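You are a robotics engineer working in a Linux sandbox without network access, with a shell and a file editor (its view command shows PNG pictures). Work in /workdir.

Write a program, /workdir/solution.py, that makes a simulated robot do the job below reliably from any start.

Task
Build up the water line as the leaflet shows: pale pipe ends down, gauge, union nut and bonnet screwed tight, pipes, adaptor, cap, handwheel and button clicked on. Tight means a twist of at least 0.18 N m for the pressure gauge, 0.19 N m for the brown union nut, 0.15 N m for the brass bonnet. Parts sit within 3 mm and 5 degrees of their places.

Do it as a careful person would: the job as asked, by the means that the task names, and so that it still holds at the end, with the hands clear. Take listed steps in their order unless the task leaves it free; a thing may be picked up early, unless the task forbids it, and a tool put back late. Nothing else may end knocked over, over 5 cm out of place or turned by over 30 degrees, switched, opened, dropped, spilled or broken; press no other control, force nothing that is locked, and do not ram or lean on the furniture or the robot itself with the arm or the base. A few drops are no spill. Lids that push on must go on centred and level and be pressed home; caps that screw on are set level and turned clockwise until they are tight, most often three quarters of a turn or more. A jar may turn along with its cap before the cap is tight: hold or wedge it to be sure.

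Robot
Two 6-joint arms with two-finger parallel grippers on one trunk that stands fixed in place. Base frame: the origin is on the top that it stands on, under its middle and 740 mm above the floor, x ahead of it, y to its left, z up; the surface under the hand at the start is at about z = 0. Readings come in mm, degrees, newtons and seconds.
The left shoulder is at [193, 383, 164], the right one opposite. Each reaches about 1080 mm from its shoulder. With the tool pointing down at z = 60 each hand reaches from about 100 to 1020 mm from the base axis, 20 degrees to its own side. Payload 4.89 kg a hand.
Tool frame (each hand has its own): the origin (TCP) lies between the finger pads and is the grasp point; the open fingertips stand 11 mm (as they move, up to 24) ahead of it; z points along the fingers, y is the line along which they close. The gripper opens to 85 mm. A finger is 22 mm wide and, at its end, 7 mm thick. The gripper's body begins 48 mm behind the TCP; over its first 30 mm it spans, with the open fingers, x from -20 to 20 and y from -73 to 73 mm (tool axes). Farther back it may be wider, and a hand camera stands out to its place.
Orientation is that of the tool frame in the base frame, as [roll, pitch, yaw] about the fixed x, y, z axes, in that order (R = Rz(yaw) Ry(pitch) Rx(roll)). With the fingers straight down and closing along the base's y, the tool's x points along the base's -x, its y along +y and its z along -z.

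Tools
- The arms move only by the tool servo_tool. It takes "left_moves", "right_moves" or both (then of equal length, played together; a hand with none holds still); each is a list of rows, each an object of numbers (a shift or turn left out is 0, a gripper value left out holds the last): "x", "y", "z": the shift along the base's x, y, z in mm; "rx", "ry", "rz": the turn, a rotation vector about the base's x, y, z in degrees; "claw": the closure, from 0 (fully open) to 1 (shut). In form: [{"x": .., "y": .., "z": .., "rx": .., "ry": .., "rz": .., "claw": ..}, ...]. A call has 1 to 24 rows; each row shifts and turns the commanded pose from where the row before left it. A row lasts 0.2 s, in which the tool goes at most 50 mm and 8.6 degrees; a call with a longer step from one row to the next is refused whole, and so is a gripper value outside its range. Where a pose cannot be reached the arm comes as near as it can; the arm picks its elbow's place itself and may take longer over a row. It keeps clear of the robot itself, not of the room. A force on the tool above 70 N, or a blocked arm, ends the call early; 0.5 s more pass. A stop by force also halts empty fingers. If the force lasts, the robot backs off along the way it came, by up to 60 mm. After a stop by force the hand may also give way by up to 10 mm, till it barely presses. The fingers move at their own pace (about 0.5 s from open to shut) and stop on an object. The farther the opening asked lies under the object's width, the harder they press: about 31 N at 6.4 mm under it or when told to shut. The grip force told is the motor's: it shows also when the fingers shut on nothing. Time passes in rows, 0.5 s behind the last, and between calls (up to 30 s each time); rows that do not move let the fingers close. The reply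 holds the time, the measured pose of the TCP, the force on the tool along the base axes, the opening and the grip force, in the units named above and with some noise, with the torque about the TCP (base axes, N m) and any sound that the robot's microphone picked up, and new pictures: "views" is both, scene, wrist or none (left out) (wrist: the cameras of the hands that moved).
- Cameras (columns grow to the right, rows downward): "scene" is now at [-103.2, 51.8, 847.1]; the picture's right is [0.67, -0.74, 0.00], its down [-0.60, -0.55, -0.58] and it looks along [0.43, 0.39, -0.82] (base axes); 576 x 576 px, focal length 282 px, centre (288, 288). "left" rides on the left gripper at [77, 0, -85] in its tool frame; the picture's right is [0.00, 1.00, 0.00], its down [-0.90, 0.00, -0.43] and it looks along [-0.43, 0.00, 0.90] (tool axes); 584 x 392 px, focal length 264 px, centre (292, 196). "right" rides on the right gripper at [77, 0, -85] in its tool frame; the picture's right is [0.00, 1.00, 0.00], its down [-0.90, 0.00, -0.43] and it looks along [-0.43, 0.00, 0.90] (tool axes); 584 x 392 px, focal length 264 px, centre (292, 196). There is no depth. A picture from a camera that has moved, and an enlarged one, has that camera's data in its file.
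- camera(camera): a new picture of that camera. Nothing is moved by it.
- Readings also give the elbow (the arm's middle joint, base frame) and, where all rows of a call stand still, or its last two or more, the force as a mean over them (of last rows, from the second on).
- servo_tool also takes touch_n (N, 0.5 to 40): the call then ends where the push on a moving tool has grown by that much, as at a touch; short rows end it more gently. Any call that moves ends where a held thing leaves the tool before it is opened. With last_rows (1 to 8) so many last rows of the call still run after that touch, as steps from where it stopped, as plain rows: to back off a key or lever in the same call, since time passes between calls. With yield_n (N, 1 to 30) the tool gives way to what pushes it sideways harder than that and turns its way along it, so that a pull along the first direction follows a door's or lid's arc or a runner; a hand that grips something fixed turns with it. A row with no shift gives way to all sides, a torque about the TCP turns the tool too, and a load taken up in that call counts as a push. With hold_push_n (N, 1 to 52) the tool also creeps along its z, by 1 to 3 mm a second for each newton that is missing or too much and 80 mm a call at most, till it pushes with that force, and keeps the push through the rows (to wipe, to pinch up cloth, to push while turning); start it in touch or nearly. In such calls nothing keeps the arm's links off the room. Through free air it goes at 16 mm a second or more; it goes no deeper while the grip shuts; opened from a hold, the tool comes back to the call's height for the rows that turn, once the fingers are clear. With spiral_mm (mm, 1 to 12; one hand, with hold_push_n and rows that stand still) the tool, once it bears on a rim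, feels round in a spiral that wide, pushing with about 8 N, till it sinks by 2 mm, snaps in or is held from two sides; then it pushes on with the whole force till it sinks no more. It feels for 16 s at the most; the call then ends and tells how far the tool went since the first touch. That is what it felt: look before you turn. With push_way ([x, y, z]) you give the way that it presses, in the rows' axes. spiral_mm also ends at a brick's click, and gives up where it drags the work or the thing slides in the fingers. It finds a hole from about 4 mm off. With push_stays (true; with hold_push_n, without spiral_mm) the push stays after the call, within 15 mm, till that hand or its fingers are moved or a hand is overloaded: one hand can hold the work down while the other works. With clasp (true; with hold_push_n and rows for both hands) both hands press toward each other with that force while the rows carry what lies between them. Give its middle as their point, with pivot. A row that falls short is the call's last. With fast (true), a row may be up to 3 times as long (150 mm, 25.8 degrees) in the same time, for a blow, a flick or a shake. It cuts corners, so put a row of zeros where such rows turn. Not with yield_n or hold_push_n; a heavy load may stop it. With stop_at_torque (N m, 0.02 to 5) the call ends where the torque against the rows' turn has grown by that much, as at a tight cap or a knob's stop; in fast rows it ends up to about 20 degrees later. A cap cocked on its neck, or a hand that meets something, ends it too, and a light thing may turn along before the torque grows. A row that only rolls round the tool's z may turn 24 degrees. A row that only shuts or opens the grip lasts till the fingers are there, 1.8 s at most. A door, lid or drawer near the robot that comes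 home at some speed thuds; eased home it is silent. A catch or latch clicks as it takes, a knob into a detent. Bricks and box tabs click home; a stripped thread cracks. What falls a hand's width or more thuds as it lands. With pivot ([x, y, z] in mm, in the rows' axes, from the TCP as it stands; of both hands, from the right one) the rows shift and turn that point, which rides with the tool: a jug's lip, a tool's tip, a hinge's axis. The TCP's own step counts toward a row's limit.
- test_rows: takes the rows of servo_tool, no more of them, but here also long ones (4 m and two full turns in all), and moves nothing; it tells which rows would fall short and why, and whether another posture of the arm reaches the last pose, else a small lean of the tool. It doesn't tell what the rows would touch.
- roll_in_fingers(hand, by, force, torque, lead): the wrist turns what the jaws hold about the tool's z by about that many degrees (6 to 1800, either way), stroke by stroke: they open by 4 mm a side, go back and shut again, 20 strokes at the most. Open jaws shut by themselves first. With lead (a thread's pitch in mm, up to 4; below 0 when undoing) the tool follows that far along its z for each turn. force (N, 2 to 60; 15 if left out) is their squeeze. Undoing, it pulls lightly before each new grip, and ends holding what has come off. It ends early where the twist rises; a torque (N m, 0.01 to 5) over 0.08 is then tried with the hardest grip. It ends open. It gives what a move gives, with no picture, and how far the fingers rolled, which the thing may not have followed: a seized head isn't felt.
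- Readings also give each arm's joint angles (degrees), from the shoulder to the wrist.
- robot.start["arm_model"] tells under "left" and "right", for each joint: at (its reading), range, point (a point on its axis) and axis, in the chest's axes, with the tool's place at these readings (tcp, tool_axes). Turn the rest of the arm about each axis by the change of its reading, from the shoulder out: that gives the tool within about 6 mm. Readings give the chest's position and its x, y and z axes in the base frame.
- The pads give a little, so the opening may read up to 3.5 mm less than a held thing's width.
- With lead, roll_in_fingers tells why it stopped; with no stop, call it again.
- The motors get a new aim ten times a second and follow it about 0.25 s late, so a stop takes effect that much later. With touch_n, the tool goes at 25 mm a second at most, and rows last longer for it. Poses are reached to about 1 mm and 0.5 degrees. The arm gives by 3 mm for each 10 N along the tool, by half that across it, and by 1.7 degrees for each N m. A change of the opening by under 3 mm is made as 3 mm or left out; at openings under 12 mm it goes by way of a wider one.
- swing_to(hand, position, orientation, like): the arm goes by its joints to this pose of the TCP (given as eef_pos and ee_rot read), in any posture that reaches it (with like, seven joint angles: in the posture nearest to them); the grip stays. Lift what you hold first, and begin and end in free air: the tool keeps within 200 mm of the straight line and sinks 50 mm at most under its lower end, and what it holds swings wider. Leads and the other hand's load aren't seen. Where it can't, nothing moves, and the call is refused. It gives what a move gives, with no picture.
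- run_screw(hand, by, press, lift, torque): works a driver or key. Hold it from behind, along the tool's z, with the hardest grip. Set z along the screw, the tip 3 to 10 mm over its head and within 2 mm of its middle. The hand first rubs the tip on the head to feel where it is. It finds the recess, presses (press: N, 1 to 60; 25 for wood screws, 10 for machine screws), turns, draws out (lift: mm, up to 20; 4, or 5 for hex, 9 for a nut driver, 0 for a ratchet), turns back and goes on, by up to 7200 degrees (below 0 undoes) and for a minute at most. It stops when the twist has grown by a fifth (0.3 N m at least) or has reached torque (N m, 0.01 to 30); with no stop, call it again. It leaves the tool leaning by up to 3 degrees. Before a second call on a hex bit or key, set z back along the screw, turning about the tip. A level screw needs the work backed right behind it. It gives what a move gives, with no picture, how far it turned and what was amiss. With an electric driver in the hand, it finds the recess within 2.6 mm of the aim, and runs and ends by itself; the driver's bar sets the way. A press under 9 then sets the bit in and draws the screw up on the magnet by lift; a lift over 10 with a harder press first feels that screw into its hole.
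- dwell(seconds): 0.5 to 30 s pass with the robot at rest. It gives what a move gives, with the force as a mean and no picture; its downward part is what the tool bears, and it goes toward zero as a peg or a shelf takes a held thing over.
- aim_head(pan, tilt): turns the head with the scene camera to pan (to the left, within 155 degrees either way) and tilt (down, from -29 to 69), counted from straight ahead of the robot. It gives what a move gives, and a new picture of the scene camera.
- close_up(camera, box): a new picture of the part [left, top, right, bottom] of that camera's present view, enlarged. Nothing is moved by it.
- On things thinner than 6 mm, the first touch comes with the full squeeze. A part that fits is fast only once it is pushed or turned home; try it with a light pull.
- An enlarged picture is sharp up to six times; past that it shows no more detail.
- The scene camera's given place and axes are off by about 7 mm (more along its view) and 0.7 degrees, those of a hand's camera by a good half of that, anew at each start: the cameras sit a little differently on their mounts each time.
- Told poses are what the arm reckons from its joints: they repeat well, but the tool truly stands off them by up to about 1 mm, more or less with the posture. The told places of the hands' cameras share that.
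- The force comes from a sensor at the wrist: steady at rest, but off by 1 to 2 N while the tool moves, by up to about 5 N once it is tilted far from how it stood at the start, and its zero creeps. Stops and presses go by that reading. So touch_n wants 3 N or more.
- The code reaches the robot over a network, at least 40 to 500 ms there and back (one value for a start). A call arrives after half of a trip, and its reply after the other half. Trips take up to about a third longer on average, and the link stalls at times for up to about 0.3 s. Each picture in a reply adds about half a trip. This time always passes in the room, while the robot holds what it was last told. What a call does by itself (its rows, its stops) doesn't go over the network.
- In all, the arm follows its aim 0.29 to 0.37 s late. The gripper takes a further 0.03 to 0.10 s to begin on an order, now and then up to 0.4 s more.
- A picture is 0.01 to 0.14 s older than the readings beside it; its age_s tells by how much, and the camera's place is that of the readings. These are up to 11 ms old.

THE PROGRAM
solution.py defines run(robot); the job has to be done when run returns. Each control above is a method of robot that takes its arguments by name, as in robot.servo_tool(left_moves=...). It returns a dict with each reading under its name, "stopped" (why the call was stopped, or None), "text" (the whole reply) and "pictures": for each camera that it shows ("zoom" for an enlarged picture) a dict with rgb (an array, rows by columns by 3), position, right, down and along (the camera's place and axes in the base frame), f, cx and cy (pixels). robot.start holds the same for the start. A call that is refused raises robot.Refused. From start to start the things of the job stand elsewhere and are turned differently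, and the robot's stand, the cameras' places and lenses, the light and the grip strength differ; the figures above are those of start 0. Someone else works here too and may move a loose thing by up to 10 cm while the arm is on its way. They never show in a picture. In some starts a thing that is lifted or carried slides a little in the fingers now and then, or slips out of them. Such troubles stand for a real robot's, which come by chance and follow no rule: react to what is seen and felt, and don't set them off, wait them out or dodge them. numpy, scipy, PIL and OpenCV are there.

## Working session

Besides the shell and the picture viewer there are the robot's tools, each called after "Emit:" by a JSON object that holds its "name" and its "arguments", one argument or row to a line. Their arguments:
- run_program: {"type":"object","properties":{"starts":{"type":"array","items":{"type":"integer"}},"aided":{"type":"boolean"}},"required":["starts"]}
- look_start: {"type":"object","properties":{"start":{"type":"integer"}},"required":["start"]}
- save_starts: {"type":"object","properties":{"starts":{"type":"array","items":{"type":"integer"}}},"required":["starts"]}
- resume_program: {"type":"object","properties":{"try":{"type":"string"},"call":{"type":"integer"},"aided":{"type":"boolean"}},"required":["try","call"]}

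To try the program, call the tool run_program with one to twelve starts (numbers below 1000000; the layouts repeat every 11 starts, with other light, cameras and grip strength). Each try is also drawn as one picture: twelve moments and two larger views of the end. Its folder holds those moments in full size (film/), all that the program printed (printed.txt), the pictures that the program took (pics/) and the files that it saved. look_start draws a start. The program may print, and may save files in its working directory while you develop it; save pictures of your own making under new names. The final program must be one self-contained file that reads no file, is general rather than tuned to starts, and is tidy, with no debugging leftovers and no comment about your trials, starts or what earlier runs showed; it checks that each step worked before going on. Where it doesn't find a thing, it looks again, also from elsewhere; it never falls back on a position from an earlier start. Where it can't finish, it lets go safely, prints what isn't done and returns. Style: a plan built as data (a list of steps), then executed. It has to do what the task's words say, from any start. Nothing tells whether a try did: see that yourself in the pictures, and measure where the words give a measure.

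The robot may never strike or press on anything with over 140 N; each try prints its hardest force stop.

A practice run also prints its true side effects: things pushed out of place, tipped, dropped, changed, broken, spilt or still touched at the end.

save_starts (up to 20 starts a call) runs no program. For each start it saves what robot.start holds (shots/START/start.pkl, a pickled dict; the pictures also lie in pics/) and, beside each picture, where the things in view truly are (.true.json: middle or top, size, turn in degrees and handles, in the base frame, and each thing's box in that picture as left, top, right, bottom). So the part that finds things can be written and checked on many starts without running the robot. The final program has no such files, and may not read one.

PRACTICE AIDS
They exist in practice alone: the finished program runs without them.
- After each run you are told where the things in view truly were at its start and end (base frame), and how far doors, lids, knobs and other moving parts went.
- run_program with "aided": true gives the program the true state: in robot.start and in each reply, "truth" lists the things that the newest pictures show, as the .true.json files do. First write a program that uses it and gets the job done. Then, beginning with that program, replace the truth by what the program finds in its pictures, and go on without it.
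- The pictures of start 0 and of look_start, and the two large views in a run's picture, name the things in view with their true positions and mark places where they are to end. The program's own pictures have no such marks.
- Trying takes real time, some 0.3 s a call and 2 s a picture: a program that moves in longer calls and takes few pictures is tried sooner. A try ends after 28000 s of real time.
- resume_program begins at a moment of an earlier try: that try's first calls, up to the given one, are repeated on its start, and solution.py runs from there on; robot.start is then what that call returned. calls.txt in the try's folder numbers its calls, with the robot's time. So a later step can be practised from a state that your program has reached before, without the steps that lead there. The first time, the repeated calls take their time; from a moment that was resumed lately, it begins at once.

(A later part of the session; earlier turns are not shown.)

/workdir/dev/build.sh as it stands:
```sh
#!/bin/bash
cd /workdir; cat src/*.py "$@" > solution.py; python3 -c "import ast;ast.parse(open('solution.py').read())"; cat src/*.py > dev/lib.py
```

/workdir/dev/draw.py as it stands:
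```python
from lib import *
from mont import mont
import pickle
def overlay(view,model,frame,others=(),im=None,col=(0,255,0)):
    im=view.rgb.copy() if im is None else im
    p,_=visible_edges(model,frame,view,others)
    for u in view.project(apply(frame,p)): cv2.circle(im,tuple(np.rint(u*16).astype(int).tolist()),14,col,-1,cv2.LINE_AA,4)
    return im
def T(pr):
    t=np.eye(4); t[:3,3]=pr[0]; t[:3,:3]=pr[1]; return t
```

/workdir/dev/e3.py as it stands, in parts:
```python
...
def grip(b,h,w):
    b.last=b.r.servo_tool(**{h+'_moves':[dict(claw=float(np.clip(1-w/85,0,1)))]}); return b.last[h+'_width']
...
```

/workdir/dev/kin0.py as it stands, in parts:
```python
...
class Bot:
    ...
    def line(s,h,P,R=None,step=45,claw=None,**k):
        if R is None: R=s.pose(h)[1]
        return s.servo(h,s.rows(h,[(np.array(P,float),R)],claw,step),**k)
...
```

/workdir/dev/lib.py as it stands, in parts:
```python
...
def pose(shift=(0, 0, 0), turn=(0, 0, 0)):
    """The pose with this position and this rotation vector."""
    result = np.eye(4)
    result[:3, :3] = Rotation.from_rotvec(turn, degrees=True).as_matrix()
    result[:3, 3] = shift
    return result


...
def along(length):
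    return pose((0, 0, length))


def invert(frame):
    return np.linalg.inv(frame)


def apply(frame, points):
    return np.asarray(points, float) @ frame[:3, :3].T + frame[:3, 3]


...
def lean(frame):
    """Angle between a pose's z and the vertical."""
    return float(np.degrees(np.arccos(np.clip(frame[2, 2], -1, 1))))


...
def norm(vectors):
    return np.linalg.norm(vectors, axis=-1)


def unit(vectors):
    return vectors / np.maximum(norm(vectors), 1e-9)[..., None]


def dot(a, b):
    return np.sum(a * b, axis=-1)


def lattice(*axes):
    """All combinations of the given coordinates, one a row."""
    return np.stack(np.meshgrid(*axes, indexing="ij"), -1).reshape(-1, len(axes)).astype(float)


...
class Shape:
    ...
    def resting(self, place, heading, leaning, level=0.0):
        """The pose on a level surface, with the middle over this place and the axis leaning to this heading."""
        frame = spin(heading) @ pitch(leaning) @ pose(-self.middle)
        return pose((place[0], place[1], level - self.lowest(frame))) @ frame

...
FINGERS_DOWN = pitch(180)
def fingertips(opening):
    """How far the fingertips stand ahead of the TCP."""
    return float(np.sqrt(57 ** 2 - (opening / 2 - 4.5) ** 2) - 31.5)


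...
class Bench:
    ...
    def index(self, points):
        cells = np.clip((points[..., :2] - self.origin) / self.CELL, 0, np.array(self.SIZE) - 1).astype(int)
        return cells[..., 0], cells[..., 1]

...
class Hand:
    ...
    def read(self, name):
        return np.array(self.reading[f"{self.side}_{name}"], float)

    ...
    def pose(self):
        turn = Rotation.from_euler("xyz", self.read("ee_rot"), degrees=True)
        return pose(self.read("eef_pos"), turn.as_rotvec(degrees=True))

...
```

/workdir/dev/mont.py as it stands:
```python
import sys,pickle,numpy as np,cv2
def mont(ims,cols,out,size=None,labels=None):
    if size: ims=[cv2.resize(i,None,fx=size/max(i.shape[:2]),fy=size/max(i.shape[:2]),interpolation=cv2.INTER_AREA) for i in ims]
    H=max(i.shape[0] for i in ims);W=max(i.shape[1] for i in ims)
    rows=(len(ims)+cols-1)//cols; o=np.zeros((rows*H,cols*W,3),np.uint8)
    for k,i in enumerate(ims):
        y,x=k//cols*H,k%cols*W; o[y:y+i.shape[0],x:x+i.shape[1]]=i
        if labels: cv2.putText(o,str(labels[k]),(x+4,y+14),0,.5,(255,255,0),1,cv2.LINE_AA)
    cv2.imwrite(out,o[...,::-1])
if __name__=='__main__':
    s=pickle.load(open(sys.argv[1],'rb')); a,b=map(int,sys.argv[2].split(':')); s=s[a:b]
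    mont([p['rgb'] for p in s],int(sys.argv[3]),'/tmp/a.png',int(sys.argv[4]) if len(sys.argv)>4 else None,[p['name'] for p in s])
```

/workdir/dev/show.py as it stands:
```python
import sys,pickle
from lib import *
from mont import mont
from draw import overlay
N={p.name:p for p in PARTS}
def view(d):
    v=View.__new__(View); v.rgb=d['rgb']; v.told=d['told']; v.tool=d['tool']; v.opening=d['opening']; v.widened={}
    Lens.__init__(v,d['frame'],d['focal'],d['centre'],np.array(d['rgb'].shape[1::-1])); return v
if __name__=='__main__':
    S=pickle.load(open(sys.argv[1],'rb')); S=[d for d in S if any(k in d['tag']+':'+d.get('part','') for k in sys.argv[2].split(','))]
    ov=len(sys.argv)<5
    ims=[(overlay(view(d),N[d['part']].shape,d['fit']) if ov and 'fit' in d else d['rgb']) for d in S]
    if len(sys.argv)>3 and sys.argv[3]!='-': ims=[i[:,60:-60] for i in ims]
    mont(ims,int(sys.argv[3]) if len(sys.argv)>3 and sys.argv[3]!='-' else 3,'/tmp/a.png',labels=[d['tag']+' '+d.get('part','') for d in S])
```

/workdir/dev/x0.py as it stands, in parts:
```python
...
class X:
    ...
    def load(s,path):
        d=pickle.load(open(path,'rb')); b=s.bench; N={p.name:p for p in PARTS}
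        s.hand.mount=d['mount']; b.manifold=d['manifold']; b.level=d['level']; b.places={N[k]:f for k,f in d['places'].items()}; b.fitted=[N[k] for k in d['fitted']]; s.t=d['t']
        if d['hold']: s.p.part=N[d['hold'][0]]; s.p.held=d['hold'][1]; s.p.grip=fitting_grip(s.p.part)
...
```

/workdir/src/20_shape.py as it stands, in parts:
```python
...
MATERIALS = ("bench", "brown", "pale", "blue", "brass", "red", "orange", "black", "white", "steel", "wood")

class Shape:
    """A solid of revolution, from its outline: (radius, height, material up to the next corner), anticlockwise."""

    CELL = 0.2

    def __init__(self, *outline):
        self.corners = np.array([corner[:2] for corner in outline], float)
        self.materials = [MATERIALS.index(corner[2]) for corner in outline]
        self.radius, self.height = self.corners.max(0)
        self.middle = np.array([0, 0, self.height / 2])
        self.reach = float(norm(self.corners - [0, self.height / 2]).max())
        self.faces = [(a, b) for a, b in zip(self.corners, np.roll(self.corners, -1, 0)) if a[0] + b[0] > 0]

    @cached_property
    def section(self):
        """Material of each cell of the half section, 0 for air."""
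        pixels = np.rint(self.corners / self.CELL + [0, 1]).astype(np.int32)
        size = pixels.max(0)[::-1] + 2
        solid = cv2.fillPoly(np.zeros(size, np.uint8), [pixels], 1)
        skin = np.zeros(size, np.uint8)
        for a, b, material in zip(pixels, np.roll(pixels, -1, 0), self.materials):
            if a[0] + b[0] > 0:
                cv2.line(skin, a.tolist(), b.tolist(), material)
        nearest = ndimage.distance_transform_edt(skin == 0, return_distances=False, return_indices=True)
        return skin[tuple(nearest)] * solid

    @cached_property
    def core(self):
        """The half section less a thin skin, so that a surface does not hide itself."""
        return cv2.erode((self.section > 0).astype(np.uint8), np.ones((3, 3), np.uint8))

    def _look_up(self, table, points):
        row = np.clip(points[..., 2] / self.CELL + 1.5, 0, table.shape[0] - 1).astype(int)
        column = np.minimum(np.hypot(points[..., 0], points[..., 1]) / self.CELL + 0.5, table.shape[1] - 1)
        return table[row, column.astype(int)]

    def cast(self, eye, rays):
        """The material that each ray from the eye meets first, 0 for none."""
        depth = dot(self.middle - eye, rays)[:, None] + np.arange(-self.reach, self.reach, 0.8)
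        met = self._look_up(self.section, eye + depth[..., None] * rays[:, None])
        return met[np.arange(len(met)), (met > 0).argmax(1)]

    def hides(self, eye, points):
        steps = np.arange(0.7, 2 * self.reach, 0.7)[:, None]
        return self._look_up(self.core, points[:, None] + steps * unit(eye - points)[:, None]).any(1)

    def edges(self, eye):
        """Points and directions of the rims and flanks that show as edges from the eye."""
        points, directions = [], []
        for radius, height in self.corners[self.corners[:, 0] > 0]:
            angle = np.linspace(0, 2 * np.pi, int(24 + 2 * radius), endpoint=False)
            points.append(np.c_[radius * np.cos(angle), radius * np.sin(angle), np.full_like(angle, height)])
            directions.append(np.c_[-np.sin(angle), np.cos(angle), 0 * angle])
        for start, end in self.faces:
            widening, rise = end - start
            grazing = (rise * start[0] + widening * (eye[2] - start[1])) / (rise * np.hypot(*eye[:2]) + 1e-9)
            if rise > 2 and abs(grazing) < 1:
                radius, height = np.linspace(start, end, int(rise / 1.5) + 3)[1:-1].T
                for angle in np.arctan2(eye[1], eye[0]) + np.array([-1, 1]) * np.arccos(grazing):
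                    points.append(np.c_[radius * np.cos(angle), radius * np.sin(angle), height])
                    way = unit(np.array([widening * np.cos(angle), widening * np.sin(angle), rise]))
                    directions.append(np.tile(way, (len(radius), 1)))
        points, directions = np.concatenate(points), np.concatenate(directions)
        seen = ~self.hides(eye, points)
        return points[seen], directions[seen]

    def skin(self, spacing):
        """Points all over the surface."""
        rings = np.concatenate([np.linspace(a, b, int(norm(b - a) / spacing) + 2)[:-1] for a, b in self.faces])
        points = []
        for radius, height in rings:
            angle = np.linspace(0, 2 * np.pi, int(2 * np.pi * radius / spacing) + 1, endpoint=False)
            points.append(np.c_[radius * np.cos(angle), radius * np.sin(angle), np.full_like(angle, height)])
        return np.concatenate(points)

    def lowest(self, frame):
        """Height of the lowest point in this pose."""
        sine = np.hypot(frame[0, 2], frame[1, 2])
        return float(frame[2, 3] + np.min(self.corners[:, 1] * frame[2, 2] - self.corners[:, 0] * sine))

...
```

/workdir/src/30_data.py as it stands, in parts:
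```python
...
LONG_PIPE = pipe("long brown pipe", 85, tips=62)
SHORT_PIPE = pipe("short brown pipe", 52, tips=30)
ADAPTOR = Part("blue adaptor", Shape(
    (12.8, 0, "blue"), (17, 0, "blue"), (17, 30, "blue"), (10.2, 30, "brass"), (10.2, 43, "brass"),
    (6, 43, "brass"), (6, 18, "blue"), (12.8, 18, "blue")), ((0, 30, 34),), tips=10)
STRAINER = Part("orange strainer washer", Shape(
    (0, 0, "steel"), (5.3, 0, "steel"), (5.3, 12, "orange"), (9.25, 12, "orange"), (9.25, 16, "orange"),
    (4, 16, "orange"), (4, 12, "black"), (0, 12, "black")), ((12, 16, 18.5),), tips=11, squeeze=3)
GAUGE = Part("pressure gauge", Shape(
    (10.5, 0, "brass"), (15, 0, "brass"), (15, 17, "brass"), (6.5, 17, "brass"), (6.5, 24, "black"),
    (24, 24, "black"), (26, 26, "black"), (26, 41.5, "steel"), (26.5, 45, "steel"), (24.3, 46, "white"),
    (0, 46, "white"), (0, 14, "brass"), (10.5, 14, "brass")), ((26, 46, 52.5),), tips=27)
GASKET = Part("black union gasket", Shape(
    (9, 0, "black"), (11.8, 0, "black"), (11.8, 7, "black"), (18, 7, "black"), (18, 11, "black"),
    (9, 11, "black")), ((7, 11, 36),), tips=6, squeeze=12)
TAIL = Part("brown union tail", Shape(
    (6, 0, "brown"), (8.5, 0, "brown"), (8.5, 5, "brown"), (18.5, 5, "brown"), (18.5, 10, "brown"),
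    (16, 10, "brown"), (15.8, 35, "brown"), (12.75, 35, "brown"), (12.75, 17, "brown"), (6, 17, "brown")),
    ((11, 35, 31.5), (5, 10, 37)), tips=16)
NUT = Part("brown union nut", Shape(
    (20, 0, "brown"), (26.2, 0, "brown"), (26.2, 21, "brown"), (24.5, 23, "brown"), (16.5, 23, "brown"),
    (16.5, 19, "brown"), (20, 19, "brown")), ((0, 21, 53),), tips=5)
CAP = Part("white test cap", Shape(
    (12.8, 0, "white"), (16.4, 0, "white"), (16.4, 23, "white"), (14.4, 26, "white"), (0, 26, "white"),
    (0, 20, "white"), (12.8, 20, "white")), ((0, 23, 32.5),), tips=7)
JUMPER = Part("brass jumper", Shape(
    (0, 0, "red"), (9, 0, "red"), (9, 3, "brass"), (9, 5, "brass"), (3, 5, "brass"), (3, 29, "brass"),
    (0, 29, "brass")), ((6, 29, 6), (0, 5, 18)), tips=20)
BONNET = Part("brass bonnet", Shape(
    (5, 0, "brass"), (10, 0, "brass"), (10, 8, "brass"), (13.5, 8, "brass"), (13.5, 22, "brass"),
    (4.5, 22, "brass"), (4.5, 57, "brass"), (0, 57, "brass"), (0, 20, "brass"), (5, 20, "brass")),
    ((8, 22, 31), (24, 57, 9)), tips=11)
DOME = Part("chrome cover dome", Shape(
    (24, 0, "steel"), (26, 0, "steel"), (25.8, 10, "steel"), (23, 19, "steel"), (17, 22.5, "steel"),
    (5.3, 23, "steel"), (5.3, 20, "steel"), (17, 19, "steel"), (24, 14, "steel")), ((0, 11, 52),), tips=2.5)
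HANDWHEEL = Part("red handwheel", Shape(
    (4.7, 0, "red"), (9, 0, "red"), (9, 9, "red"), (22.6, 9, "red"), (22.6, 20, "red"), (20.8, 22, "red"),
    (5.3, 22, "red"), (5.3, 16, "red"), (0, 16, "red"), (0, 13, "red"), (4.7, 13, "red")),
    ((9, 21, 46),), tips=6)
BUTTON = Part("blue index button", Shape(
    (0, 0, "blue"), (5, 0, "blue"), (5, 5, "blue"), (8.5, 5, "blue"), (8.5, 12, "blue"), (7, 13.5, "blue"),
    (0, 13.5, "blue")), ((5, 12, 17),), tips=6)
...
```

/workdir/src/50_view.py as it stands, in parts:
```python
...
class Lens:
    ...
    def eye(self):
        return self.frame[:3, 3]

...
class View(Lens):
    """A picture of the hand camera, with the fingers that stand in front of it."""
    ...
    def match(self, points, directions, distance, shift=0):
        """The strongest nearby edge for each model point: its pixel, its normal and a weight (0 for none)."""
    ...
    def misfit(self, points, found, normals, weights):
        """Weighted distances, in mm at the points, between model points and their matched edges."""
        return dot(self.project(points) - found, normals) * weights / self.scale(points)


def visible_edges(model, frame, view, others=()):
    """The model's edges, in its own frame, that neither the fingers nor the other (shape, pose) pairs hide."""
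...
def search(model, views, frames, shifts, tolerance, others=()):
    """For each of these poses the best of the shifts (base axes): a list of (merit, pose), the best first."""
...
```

View /tmp/a.png

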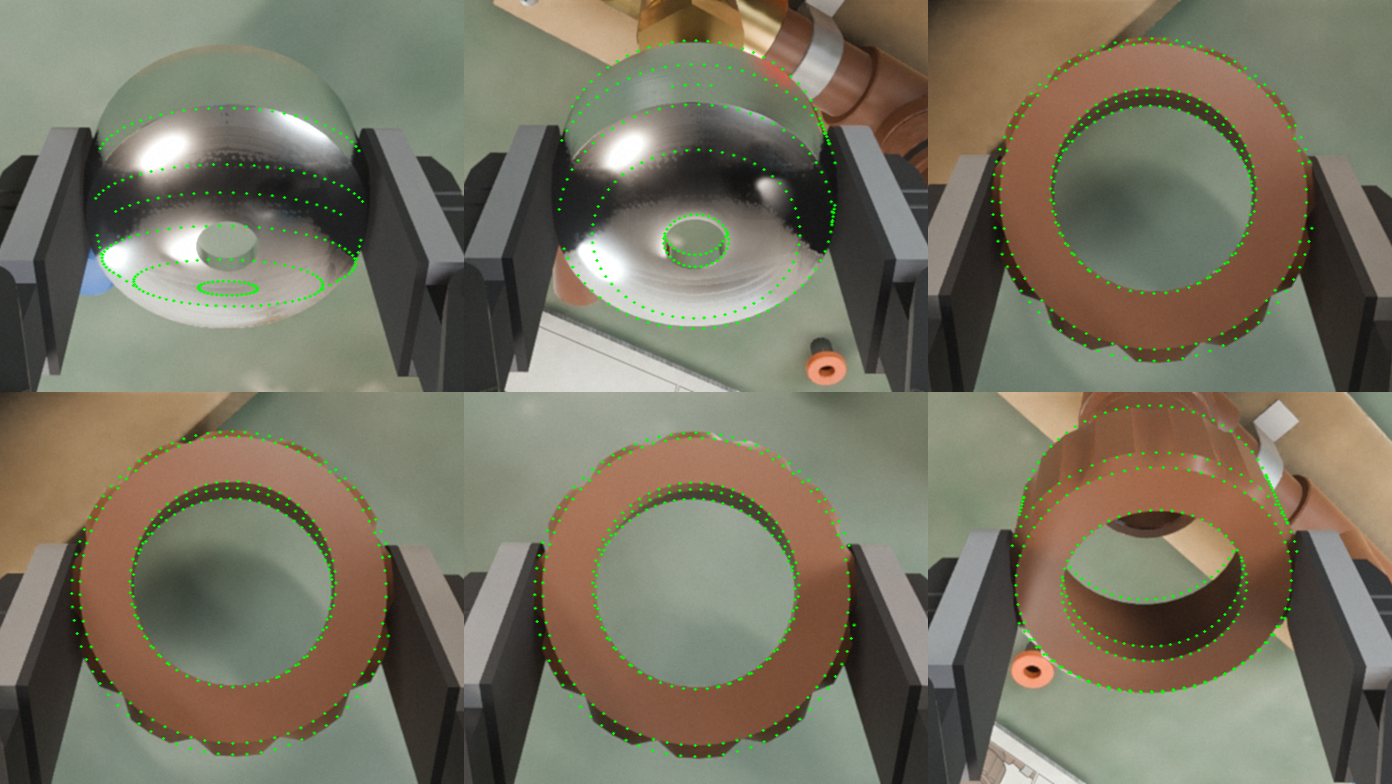

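```bash
cd /workdir/dev; python3 - <<'E'
import pickle
for f in ['005_start5/parts.pkl','005_start5/man.pkl','006_start5/parts.pkl','006_start5/grip.pkl']:
    s=pickle.load(open('../runs/'+f,'rb')); print(f,len(s),s[0].keys()); print([p['name'] for p in s])
E
cat e3.py; cat v0.py
```

```text
005_start5/parts.pkl 28 dict_keys(['position', 'right', 'down', 'along', 'f', 'cx', 'cy', 'age_s', 'rgb', 'name', 'hand', 'tool', 'truth'])
['strainer', 'strainer', 'gasket', 'gasket', 'tail', 'tail', 'jumper', 'jumper', 'dome', 'dome', 'long', 'long', 'adaptor', 'adaptor', 'bonnet', 'bonnet', 'nut', 'nut', 'gauge', 'gauge', 'short', 'short', 'wheel', 'wheel', 'cap', 'cap', 'button', 'button']
005_start5/man.pkl 36 dict_keys(['position', 'right', 'down', 'along', 'f', 'cx', 'cy', 'age_s', 'rgb', 'name', 'hand', 'tool', 'truth'])
['man0,0', 'port0 0,0', 'port1 0,0', 'port2 0,0', 'man0,30', 'port0 0,30', 'port1 0,30', 'port2 0,30', 'man90,0', 'port0 90,0', 'port1 90,0', 'port2 90,0', 'man-90,0', 'port0 -90,0', 'port1 -90,0', 'port2 -90,0', 'man90,30', 'port0 90,30', 'port1 90,30', 'port2 90,30', 'man-90,30', 'port0 -90,30', 'port1 -90,30', 'port2 -90,30', 'man0,-20', 'port0 0,-20', 'port1 0,-20', 'port2 0,-20', 'man90,-25', 'port0 90,-25', 'port1 90,-25', 'port2 90,-25', 'man-90,-25', 'port0 -90,-25', 'port1 -90,-25', 'port2 -90,-25']
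006_start5/parts.pkl 39 dict_keys(['position', 'right', 'down', 'along', 'f', 'cx', 'cy', 'age_s', 'rgb', 'name', 'hand', 'tool', 'truth'])
['strainer own', 'strainer side', 'strainer under', 'gasket own', 'gasket side', 'gasket under', 'tail own', 'tail side', 'tail under', 'jumper own', 'jumper side', 'jumper under', 'dome own', 'dome side', 'dome under', 'adaptor own', 'adaptor side', 'adaptor under', 'bonnet own', 'bonnet side', 'bonnet under', 'nut own', 'nut side', 'nut under', 'gauge own', 'gauge side', 'gauge under', 'short own', 'short side', 'short under', 'wheel own', 'wheel side', 'wheel under', 'cap own', 'cap side', 'cap under', 'button own', 'button side', 'button under']
006_start5/grip.pkl 15 dict_keys(['position', 'right', 'down', 'along', 'f', 'cx', 'cy', 'age_s', 'rgb', 'name', 'hand', 'tool', 'truth', 'left', 'w'])
['w85', 'own85', 'w70', 'own70', 'w55', 'own55', 'w40', 'own40', 'w25', 'own25', 'w12', 'own12', 'w0', 'own0', 'side']
CAM=np.array([77,0,-85.])
def grip(b,h,w):
    b.last=b.r.servo_tool(**{h+'_moves':[dict(claw=float(np.clip(1-w/85,0,1)))]}); return b.last[h+'_width']
def run(robot):
    b=Bot(robot); h='left'
    X0=np.array([380,120,230.])
    Rr=tool(90,-64.6); Pr=X0-Rr@(CAM+235*np.array([-.429,0,.903]))
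    b.jmove('right',Pr,Rr)
    for w in (85,70,55,40,25,12,0):
        grip(b,h,w); b.jmove(h,X0+[0,0,20],tool(90,0)); b.last=robot.dwell(seconds=.5); p=b.zoom_at('right',f'w{w}',X0+[0,0,20],55); p['left']=b.pose(h); p['w']=b.last['left_width']; print(w,p['w'],b.last['left_grasp_force'])
        p=b.snap(h,f'own{w}'); p['w']=b.last['left_width']
    b.jmove(h,X0+[0,0,20],tool(0,0)); b.last=robot.dwell(seconds=.5); b.snap('right','side'); 
    b.save('grip.pkl'); b.shots=[]
    # name: xy, yaw, width, tip z
    T={'strainer':([475,490],0,19,11),'gasket':([403,503],0,36,6),'tail':([344,634],90,33,25),'jumper':([407,274],0,6,18),'dome':([219,141],-90,52,8),'adaptor':([465,640],85,34,3),'bonnet':([520.5,124],137,27,3),'nut':([263,529],0,54,12),'gauge':([152,650],90,53,36),'short':([467,354],27,25,3),'wheel':([271,381],0,47,14),'cap':([232,636],90,33,14),'button':([293,160],0,17,7)}
    for n,(xy,yaw,w,tip) in T.items():
        if n=='bonnet': yaw=-43
        ext=11+57*np.sqrt(1-((w/2-4.5)/57)**2)-42.5
        P=np.r_[xy,tip+ext]; R=tool(yaw)
        grip(b,h,w+14); b.jmove(h,np.r_[xy,230],R); b.line(h,P+[0,0,25],R); b.line(h,P,R,touch_n=10)
        print(n,grip(b,h,0),b.last['left_grasp_force'],b.pose(h)[0],b.last['left_ft_force'])
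        b.line(h,np.r_[xy,230],R)
        b.zoom_at(h,n+' own',b.pose(h)[0]+[0,0,-20],40)
        b.jmove(h,X0+[0,0,ext+tip/2],tool(90 if n not in('adaptor','bonnet','short') else 0,0) if 0 else tool(0,0)) if 0 else None
        b.jmove(h,X0+[0,0,ext+tip/2],tool(-90 if 0 else 90,0)); b.last=robot.dwell(seconds=.5)
        p=b.zoom_at('right',n+' side',X0,36); p['left']=b.pose(h)
        R2=tool(90,55); b.jmove(h,X0-R2[:,2]*(ext+tip/2),R2); b.last=robot.dwell(seconds=.5)
        p=b.zoom_at('right',n+' under',X0,36); p['left']=b.pose(h)
        b.jmove(h,np.r_[xy,230],R); b.line(h,P+[0,0,25],R); b.line(h,P,R,touch_n=10); grip(b,h,w+14); b.line(h,np.r_[xy,230],R)
    b.save('parts.pkl')
import numpy as np, cv2, pickle
from scipy.spatial.transform import Rotation as Rot
from scipy.optimize import least_squares
def rot(v): return Rot.from_rotvec(v,degrees=True).as_matrix()
class Shot:
    def __init__(s,p):
        s.p=p; s.rgb=p['rgb']; s.img=cv2.GaussianBlur(p['rgb'].astype(np.float32),(0,0),0.8)
        s.R0=Rot.from_matrix(np.column_stack([p['right'],p['down'],p['along']])).as_matrix(); s.C0=np.array(p['position'],float)
        s.f=p['f']; s.c=np.array([p['cx'],p['cy']])-0.5; s.set(np.zeros(6))
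    def set(s,m): s.C=s.C0+s.R0@m[:3]; s.R=s.R0@rot(m[3:6]); s.k=1+(m[6]/1000 if len(m)>6 else 0)
    def proj(s,X):
        v=(X-s.C)@s.R; return s.c+s.f*s.k*v[...,:2]/v[...,2:]
    def scale(s,X): return s.f/((X-s.C)@s.R[:,2])
    def samp(s,uv): 
        uv=uv.astype(np.float32); return cv2.remap(s.img,uv[...,0],uv[...,1],cv2.INTER_LINEAR,borderMode=cv2.BORDER_REPLICATE)
    def inside(s,uv,m=2): return (uv[...,0]>m)&(uv[...,1]>m)&(uv[...,0]<s.rgb.shape[1]-m)&(uv[...,1]<s.rgb.shape[0]-m)
def circle(c,r,n=60):
    a=np.arange(n)*2*np.pi/n; e=np.c_[np.cos(a),np.sin(a),0*a]
    return c+r*e,np.c_[-e[:,1],e[:,0],0*a]
def normals(s,X,T):
    uv=s.proj(X); t=s.proj(X+0.05*T)-uv; t/=np.linalg.norm(t,axis=1,keepdims=True); return uv,np.c_[t[:,1],-t[:,0]]
def profile(s,uv,n,L):
    k=np.arange(-L-1,L+2); t=np.c_[-n[:,1],n[:,0]]
    v=sum(s.samp(uv[:,None]+k[None,:,None]*n[:,None]+o*t[:,None]) for o in(-1.5,0,1.5))/3
    return np.linalg.norm(v[:,2:]-v[:,:-2],axis=2)/2
def shift(s,X,T,mm):
    uv,n=normals(s,X,T); L=int(mm*s.scale(X.mean(0)))+1
    g=profile(s,uv,n,int(L*1.5)+1); g=g/(g+6); k=np.arange(-L,L+1); D=np.stack(np.meshgrid(k,k),-1).reshape(-1,2)
    idx=np.rint(D@n.T).astype(int)+int(L*1.5)+1
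    sc=g[np.arange(len(X))[None],idx].mean(1); return D[sc.argmax()],sc.max()
def edges(s,X,T,mm,d=0):
    uv,n=normals(s,X,T); uv=uv+d; L=max(2,int(mm*s.scale(X.mean(0)))+1)
    g=profile(s,uv,n,L+1); k=np.arange(-L,L+1)
    c=g[:,1:-1]; pk=(c>=g[:,:-2])&(c>=g[:,2:]); w=pk*c*np.exp(-(k/L)**2)
    j=w.argmax(1); i=np.arange(len(X)); a,b,c=g[i,j],g[i,j+1],g[i,j+2]
    off=k[j]+np.clip(0.5*(a-c)/np.minimum(a-2*b+c,-1e-6),-.5,.5)
    ok=(w.max(1)>1.5)&s.inside(uv)
    return uv+off[:,None]*n,n,ok*b/(b+4)
```

```bash
cd /workdir && python3 - <<'E'
s=open('src/20_shape.py').read()
a=s.index('    def edges(self, eye):'); b=s.index('    def skin(self')
s=s[:a]+'''    @cached_property
    def rims(self):
        """Points round each corner, their directions, the normals of the faces there, and which are creases."""
        normals = unit(np.roll(self.corners, -1, 0) - self.corners)[:, ::-1] * [1, -1]
        creases = (dot(normals, np.roll(normals, 1, 0)) < 0.82) | (self.materials != np.roll(self.materials, 1))
        counts = np.where(self.corners[:, 0] > 0, 24 + 2 * self.corners[:, 0], 0).astype(int)
        corner = np.repeat(np.arange(len(counts)), counts)
        angle = np.concatenate([np.linspace(0, 2 * np.pi, count, endpoint=False) for count in counts])
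        faces = np.stack([revolve(normals[corner - 1], angle), revolve(normals[corner], angle)])
        return revolve(self.corners[corner], angle), revolve([1, 0], angle + np.pi / 2), faces, creases[corner]

    def edges(self, eye):
        """Points and directions of the rims and flanks that show as edges from the eye."""
        rims, ways, faces, creases = self.rims
        facing = (dot(faces, eye - rims) > 0).sum(0)
        shown = (facing == 1) | (creases & (facing == 2))
        points, directions = [rims[shown]], [ways[shown]]
        for start, end in self.faces:
            widening, rise = end - start
            grazing = (rise * start[0] + widening * (eye[2] - start[1])) / (rise * np.hypot(*eye[:2]) + 1e-9)
            if rise > 1 and abs(grazing) < 1:
                flank = np.linspace(start, end, int(rise / 1.5) + 3)[1:-1]
                for angle in np.arctan2(eye[1], eye[0]) + np.array([-1, 1]) * np.arccos(grazing):
                    points.append(revolve(flank, angle))
                    directions.append(np.tile(revolve(unit(end - start), angle), (len(flank), 1)))
        points, directions = np.concatenate(points), np.concatenate(directions)
        seen = ~self.hides(eye, points)
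        return points[seen], directions[seen]

    def skin(self, spacing):
        """Points all over the surface."""
        rings = np.concatenate([np.linspace(a, b, int(norm(b - a) / spacing) + 2)[:-1] for a, b in self.faces])
        counts = (2 * np.pi * rings[:, 0] / spacing).astype(int) + 1
        angles = [np.linspace(0, 2 * np.pi, count, endpoint=False) for count in counts]
        return revolve(np.repeat(rings, counts, 0), np.concatenate(angles))

'''+s[s.index('    def lowest(self'):]
s=s.replace('''class Shape:''','''def revolve(section, angle):
    """Points or vectors (radial, axial) turned about the axis by angles in radians."""
    radial, axial = np.asarray(section, float).T
    return np.stack(np.broadcast_arrays(radial * np.cos(angle), radial * np.sin(angle), axial), -1)


class Shape:''').replace("self.materials = [MATERIALS.index(corner[2]) for corner in outline]","self.materials = np.array([MATERIALS.index(corner[2]) for corner in outline])").replace("cv2.line(skin, a.tolist(), b.tolist(), material)","cv2.line(skin, a.tolist(), b.tolist(), int(material))")
open('src/20_shape.py','w').write(s)
E
dev/build.sh; cd dev; cat > t5.py <<'E'
from show import *
A=pickle.load(open('../runs/005_start5/parts.pkl','rb')); B=pickle.load(open('../runs/006_start5/parts.pkl','rb'))
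ims=[]
for n in sys.argv[1].split(','):
    ims+=[p['rgb'][:,90:-90] for p in A if p['name']==n][1:]+[p['rgb'][:,90:-90] for p in B if p['name'] in (n+' side',n+' under')]
mont(ims,3,'/tmp/a.png')
E
python3 t5.py dome,gauge,wheel,cap
```

```text
(no output)
```

View /tmp/a.png

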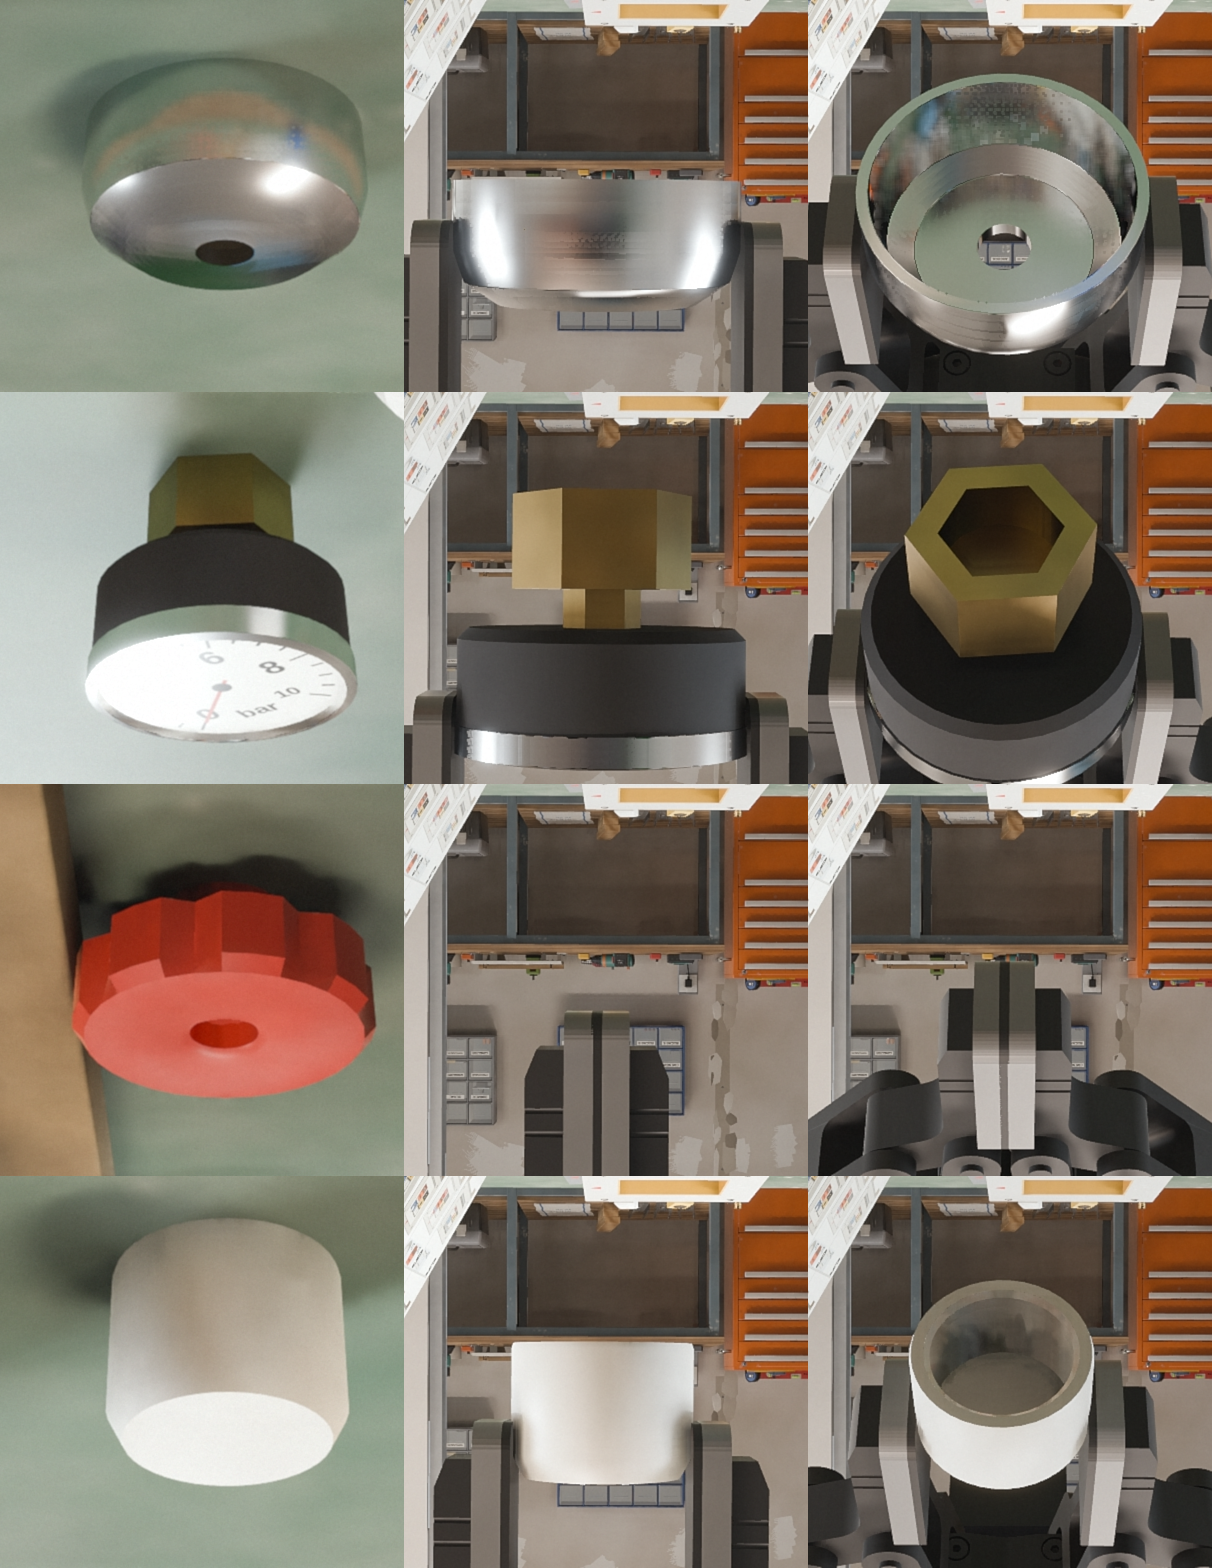

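```bash
cd /workdir/dev; cat > refine.py <<'E'
from show import *
import glob
np.set_printoptions(suppress=True,linewidth=200)
A=pickle.load(open('../runs/005_start5/parts.pkl','rb')); B=pickle.load(open('../runs/006_start5/parts.pkl','rb'))
m5=np.load('mount5.npy'); M5=pose(m5[:3],m5[3:6]); LEVEL=float(m5[8]) if len(m5)>8 else 0
from draw import T as TT
K=dict(strainer=STRAINER,gasket=GASKET,tail=TAIL,jumper=JUMPER,dome=DOME,long=LONG_PIPE,adaptor=ADAPTOR,bonnet=BONNET,nut=NUT,gauge=GAUGE,short=SHORT_PIPE,wheel=HANDWHEEL,cap=CAP,button=BUTTON)
D={STRAINER:(475,490),GASKET:(403,503),TAIL:(344,634),JUMPER:(407,274),DOME:(219,141),LONG_PIPE:(298,744,-101),ADAPTOR:(465,640,-95),BONNET:(518,125,-43),NUT:(263,529),GAUGE:(152,650),SHORT_PIPE:(467,354,27),HANDWHEEL:(271,381),CAP:(232,636),BUTTON:(293,160)}
TIP={'strainer':11,'gasket':6,'tail':25,'jumper':18,'dome':8,'nut':12,'gauge':36,'cap':14}
def remake(sh,c): return Shape(*[(r,z,MATERIALS[m]) for (r,z),m in zip(c,sh.materials)])
def tag(sh,p):
    q=np.c_[np.hypot(p[:,0],p[:,1]),p[:,2]]; a=sh.corners; w=np.roll(a,-1,0)-a
    s=np.clip(dot(q[:,None]-a,w)/np.maximum(dot(w,w),1e-9),0,1); d=norm(q[:,None]-a-s[...,None]*w); i=d.argmin(1); s=s[np.arange(len(q)),i]
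    j=s>.9999; i=np.where(j,(i+1)%len(a),i); s=np.where(j,0,s); return i,s,np.arctan2(p[:,1],p[:,0])
def free(F,sh): return lambda x:pose(x[:3])@F@pose(sh.middle)@pose(turn=(x[3],x[4],0))@pose(-sh.middle)
def groups(n):
    part=K[n]; sh=part.shape; G=[]; x,y,*a=D[part]
    vs=[View(p,M5,TT(p['tool']),85) for p in A if p['name']==n]
    F=sh.resting((x,y-1),a[0] if a else 0,90 if a else 0)
    F=search(sh,vs,[F],lattice(*[np.arange(-5,5,.5)]*2,[0]),.5)[0][1]; G.append([vs,F,[3,3,.15,3 if a else .02,.5 if a else .02]])
    if n in TIP:
      for p in B:
        if p['name'] in (n+' own',n+' side',n+' under'):
            own='own' in p['name']; T=TT(p['tool'] if own else p['left']); w=part.bands[0][2]
            v=View(p,M5 if own else np.eye(4),T,w); F=T@invert(along(TIP[n]+fingertips(w))@FINGERS_DOWN)
            g=np.arange(-8,8.1,.8); m,F=search(sh,[v],[F],lattice(g,g,[0])@v.frame[:3,:3].T,.4)[0]
            if m>.55 and part is not GASKET: G.append([[v],F,[2,2,2,1,1]])
    for f in sorted(glob.glob('../runs/*/shots.pkl'))[-8:]:
        for d in pickle.load(open(f,'rb')):
            if d.get('part')==part.name and d['tag'] in('pre',) and len(G)<8: G.append([[view(d)],d['fit'],[3,3,.15,.02,.02] if lean(d['fit'])<1 else [3,3,.2,2,2]])
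    return G
def refine(n):
    part=K[n]; sh0=sh=part.shape; G=groups(n); c0=sh.corners; nc=c0.size
    x=np.zeros(nc+5*len(G)); sp=np.r_[np.where(c0>0,.8,1e-3).ravel(),np.concatenate([g[2] for g in G])]
    P=[free(g[1],sh0) for g in G]
    for dist in (1.5,1.2,1,.8,.7,.6):
        sh=remake(sh0,np.maximum(c0+x[:nc].reshape(-1,2),0)*(c0>0)); M=[]
        for k,g in enumerate(G):
            F=P[k](x[nc+5*k:][:5])
            for v in g[0]:
                p,d=visible_edges(sh,F,v)
                if len(p)>12: M.append((k,v,tag(sh,p),v.match(apply(F,p),d@F[:3,:3].T,dist)))
        def mis(x):
            c=c0+x[:nc].reshape(-1,2); w=np.roll(c,-1,0)-c; Fs=[P[k](x[nc+5*k:][:5]) for k in range(len(G))]
            return np.concatenate([v.misfit(apply(Fs[k],revolve(c[i]+s[:,None]*w[i],an)),*m) for k,v,(i,s,an),m in M])
        def res(x):
            m=mis(x); return np.r_[m/(1+(m/(dist/3))**2)**.25,.4*x/sp]
        x=least_squares(res,x,x_scale=sp,max_nfev=10).x
    m=mis(x); W=np.concatenate([q[3][2] for q in M]); I=np.concatenate([q[2][0] for q in M]); S=np.concatenate([q[2][1] for q in M]); ok=(W>0)&(abs(m)<.4*W)
    c=c0+x[:nc].reshape(-1,2); print(n,len(M),'support',ok.mean().round(2))
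    for i in range(len(c)):
        r=(I==i)&(S<1e-4); f=(I==i)&(S>1e-4)
        if r.any() or f.any(): print('   ',c0[i],'->',c[i].round(2),'rim',r.sum(),ok[r].mean().round(2) if r.any() else '', 'w',W[r].mean().round(2) if r.any() else '','flank',f.sum(),ok[f].mean().round(2) if f.any() else '')
    return [overlay(v,sh,P[k](x[nc+5*k:][:5]))[:,90:-90] for k,v,_,_ in M][:5]
if __name__=='__main__':
    ims=[]
    for n in sys.argv[1].split(','):
        r=refine(n); ims+=r+[r[0]*0]*(5-len(r))
    mont(ims,5,'/tmp/a.png',330)
E
cd ..; python3 - <<'E'
s=open('src/30_data.py').read()
s=s.replace('''    (24, 0, "steel"), (26, 0, "steel"), (25.8, 10, "steel"), (23, 19, "steel"), (17, 22.5, "steel"),
    (5.3, 23, "steel"), (5.3, 20, "steel"), (17, 19, "steel"), (24, 14, "steel"))''','''    (24, 0, "steel"), (26, 0, "steel"), (26, 10, "steel"), (23.8, 18, "steel"), (16, 22.5, "steel"),
    (5.3, 23, "steel"), (5.3, 20, "steel"), (17, 19, "steel"), (24, 14, "steel"))''')
open('src/30_data.py','w').write(s)
E
dev/build.sh; cd dev; python3 -c "import numpy as np;print(np.load('mount5.npy'))"; python3 refine.py dome,gauge,wheel,cap,nut
```

```text
[-2.55607352e+00  2.54870753e+00  2.00414436e+00  1.97342295e-01
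 -2.70876600e-01  4.07571317e-03  8.38268484e-01  3.39933908e+02
  3.29119771e+02  7.02134627e+01  1.46092810e+01  1.06709499e+01
  3.40122271e+02  4.23998950e+02  7.04922112e+01  1.91098111e+01
  1.22350398e+01  3.40245681e+02  5.18678126e+02  7.01493164e+01
  1.63242319e+01  1.28118858e+01]
dome 6 support 0.9
    [24.  0.] -> [24.03  0.  ] rim 80 0.92 w 0.77 flank 0 
    [26.  0.] -> [26.11  0.  ] rim 207 0.99 w 0.77 flank 44 0.68
    [26. 10.] -> [24.99  9.89] rim 1 1.0 w 0.92 flank 66 0.7
    [23.8 18. ] -> [24.06 18.04] rim 330 0.95 w 0.79 flank 12 0.83
    [16.  22.5] -> [17.04 22.34] rim 40 1.0 w 0.75 flank 0 
    [ 5.3 23. ] -> [ 5.08 23.09] rim 153 0.99 w 0.86 flank 0 
    [ 5.3 20. ] -> [ 5.17 20.02] rim 95 0.88 w 0.74 flank 0 
    [24. 14.] -> [24.45 14.54] rim 176 0.74 w 0.61 flank 0 
gauge 5 support 0.87
    [10.5  0. ] -> [ 9.63 -0.  ] rim 43 0.74 w 0.78 flank 0 
    [15.  0.] -> [16.  0.] rim 115 0.54 w 0.52 flank 68 0.97
    [15. 17.] -> [16.09 16.99] rim 90 0.63 w 0.57 flank 0 
    [ 6.5 17. ] -> [ 7.02 16.92] rim 21 1.0 w 0.81 flank 10 1.0
    [ 6.5 24. ] -> [ 6.88 23.9 ] rim 20 1.0 w 0.86 flank 0 
    [24. 24.] -> [23.91 23.83] rim 137 0.91 w 0.81 flank 8 1.0
    [26. 26.] -> [25.93 25.91] rim 153 0.93 w 0.82 flank 64 0.88
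    [26.  41.5] -> [26.47 40.87] rim 124 0.93 w 0.86 flank 24 0.83
    [26.5 45. ] -> [26.56 45.97] rim 268 0.98 w 0.82 flank 0 
    [24.3 46. ] -> [24.48 46.56] rim 239 0.91 w 0.8 flank 0 
    [10.5 14. ] -> [10.54 13.98] rim 15 0.13 w 0.07 flank 0 
wheel 2 support 0.87
    [9. 0.] -> [8.1 0. ] rim 10 0.3 w 0.46 flank 0 
    [22.6  9. ] -> [23.59  9.98] rim 32 0.66 w 0.66 flank 10 1.0
    [22.6 20. ] -> [23.92 20.24] rim 113 0.74 w 0.6 flank 4 1.0
    [20.8 22. ] -> [22.   22.37] rim 136 0.96 w 0.76 flank 0 
    [ 5.3 22. ] -> [ 5.38 21.4 ] rim 68 1.0 w 0.82 flank 0 
    [ 5.3 16. ] -> [ 5.77 16.34] rim 14 1.0 w 0.78 flank 0 
cap 5 support 0.94
    [12.8  0. ] -> [12.85  0.  ] rim 49 0.55 w 0.77 flank 0 
    [16.4  0. ] -> [16.27  0.  ] rim 133 1.0 w 0.88 flank 85 0.96
    [16.4 23. ] -> [16.33 20.42] rim 89 0.98 w 0.92 flank 15 1.0
    [14.4 26. ] -> [14.03 24.15] rim 179 0.96 w 0.74 flank 4 1.0
    [12.8 20. ] -> [13.65 19.28] rim 18 0.94 w 0.66 flank 0 
nut 7 support 0.85
    [20.  0.] -> [20.78  0.  ] rim 96 0.98 w 0.69 flank 0 
    [26.2  0. ] -> [26.55  0.  ] rim 183 0.8 w 0.76 flank 56 0.84
    [26.2 21. ] -> [26.92 20.71] rim 460 0.62 w 0.59 flank 6 0.83
    [24.5 23. ] -> [25.02 23.04] rim 474 0.93 w 0.74 flank 0 
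    [16.5 23. ] -> [16.58 23.03] rim 342 1.0 w 0.88 flank 0 
    [16.5 19. ] -> [16.83 18.68] rim 182 0.91 w 0.73 flank 0 
```

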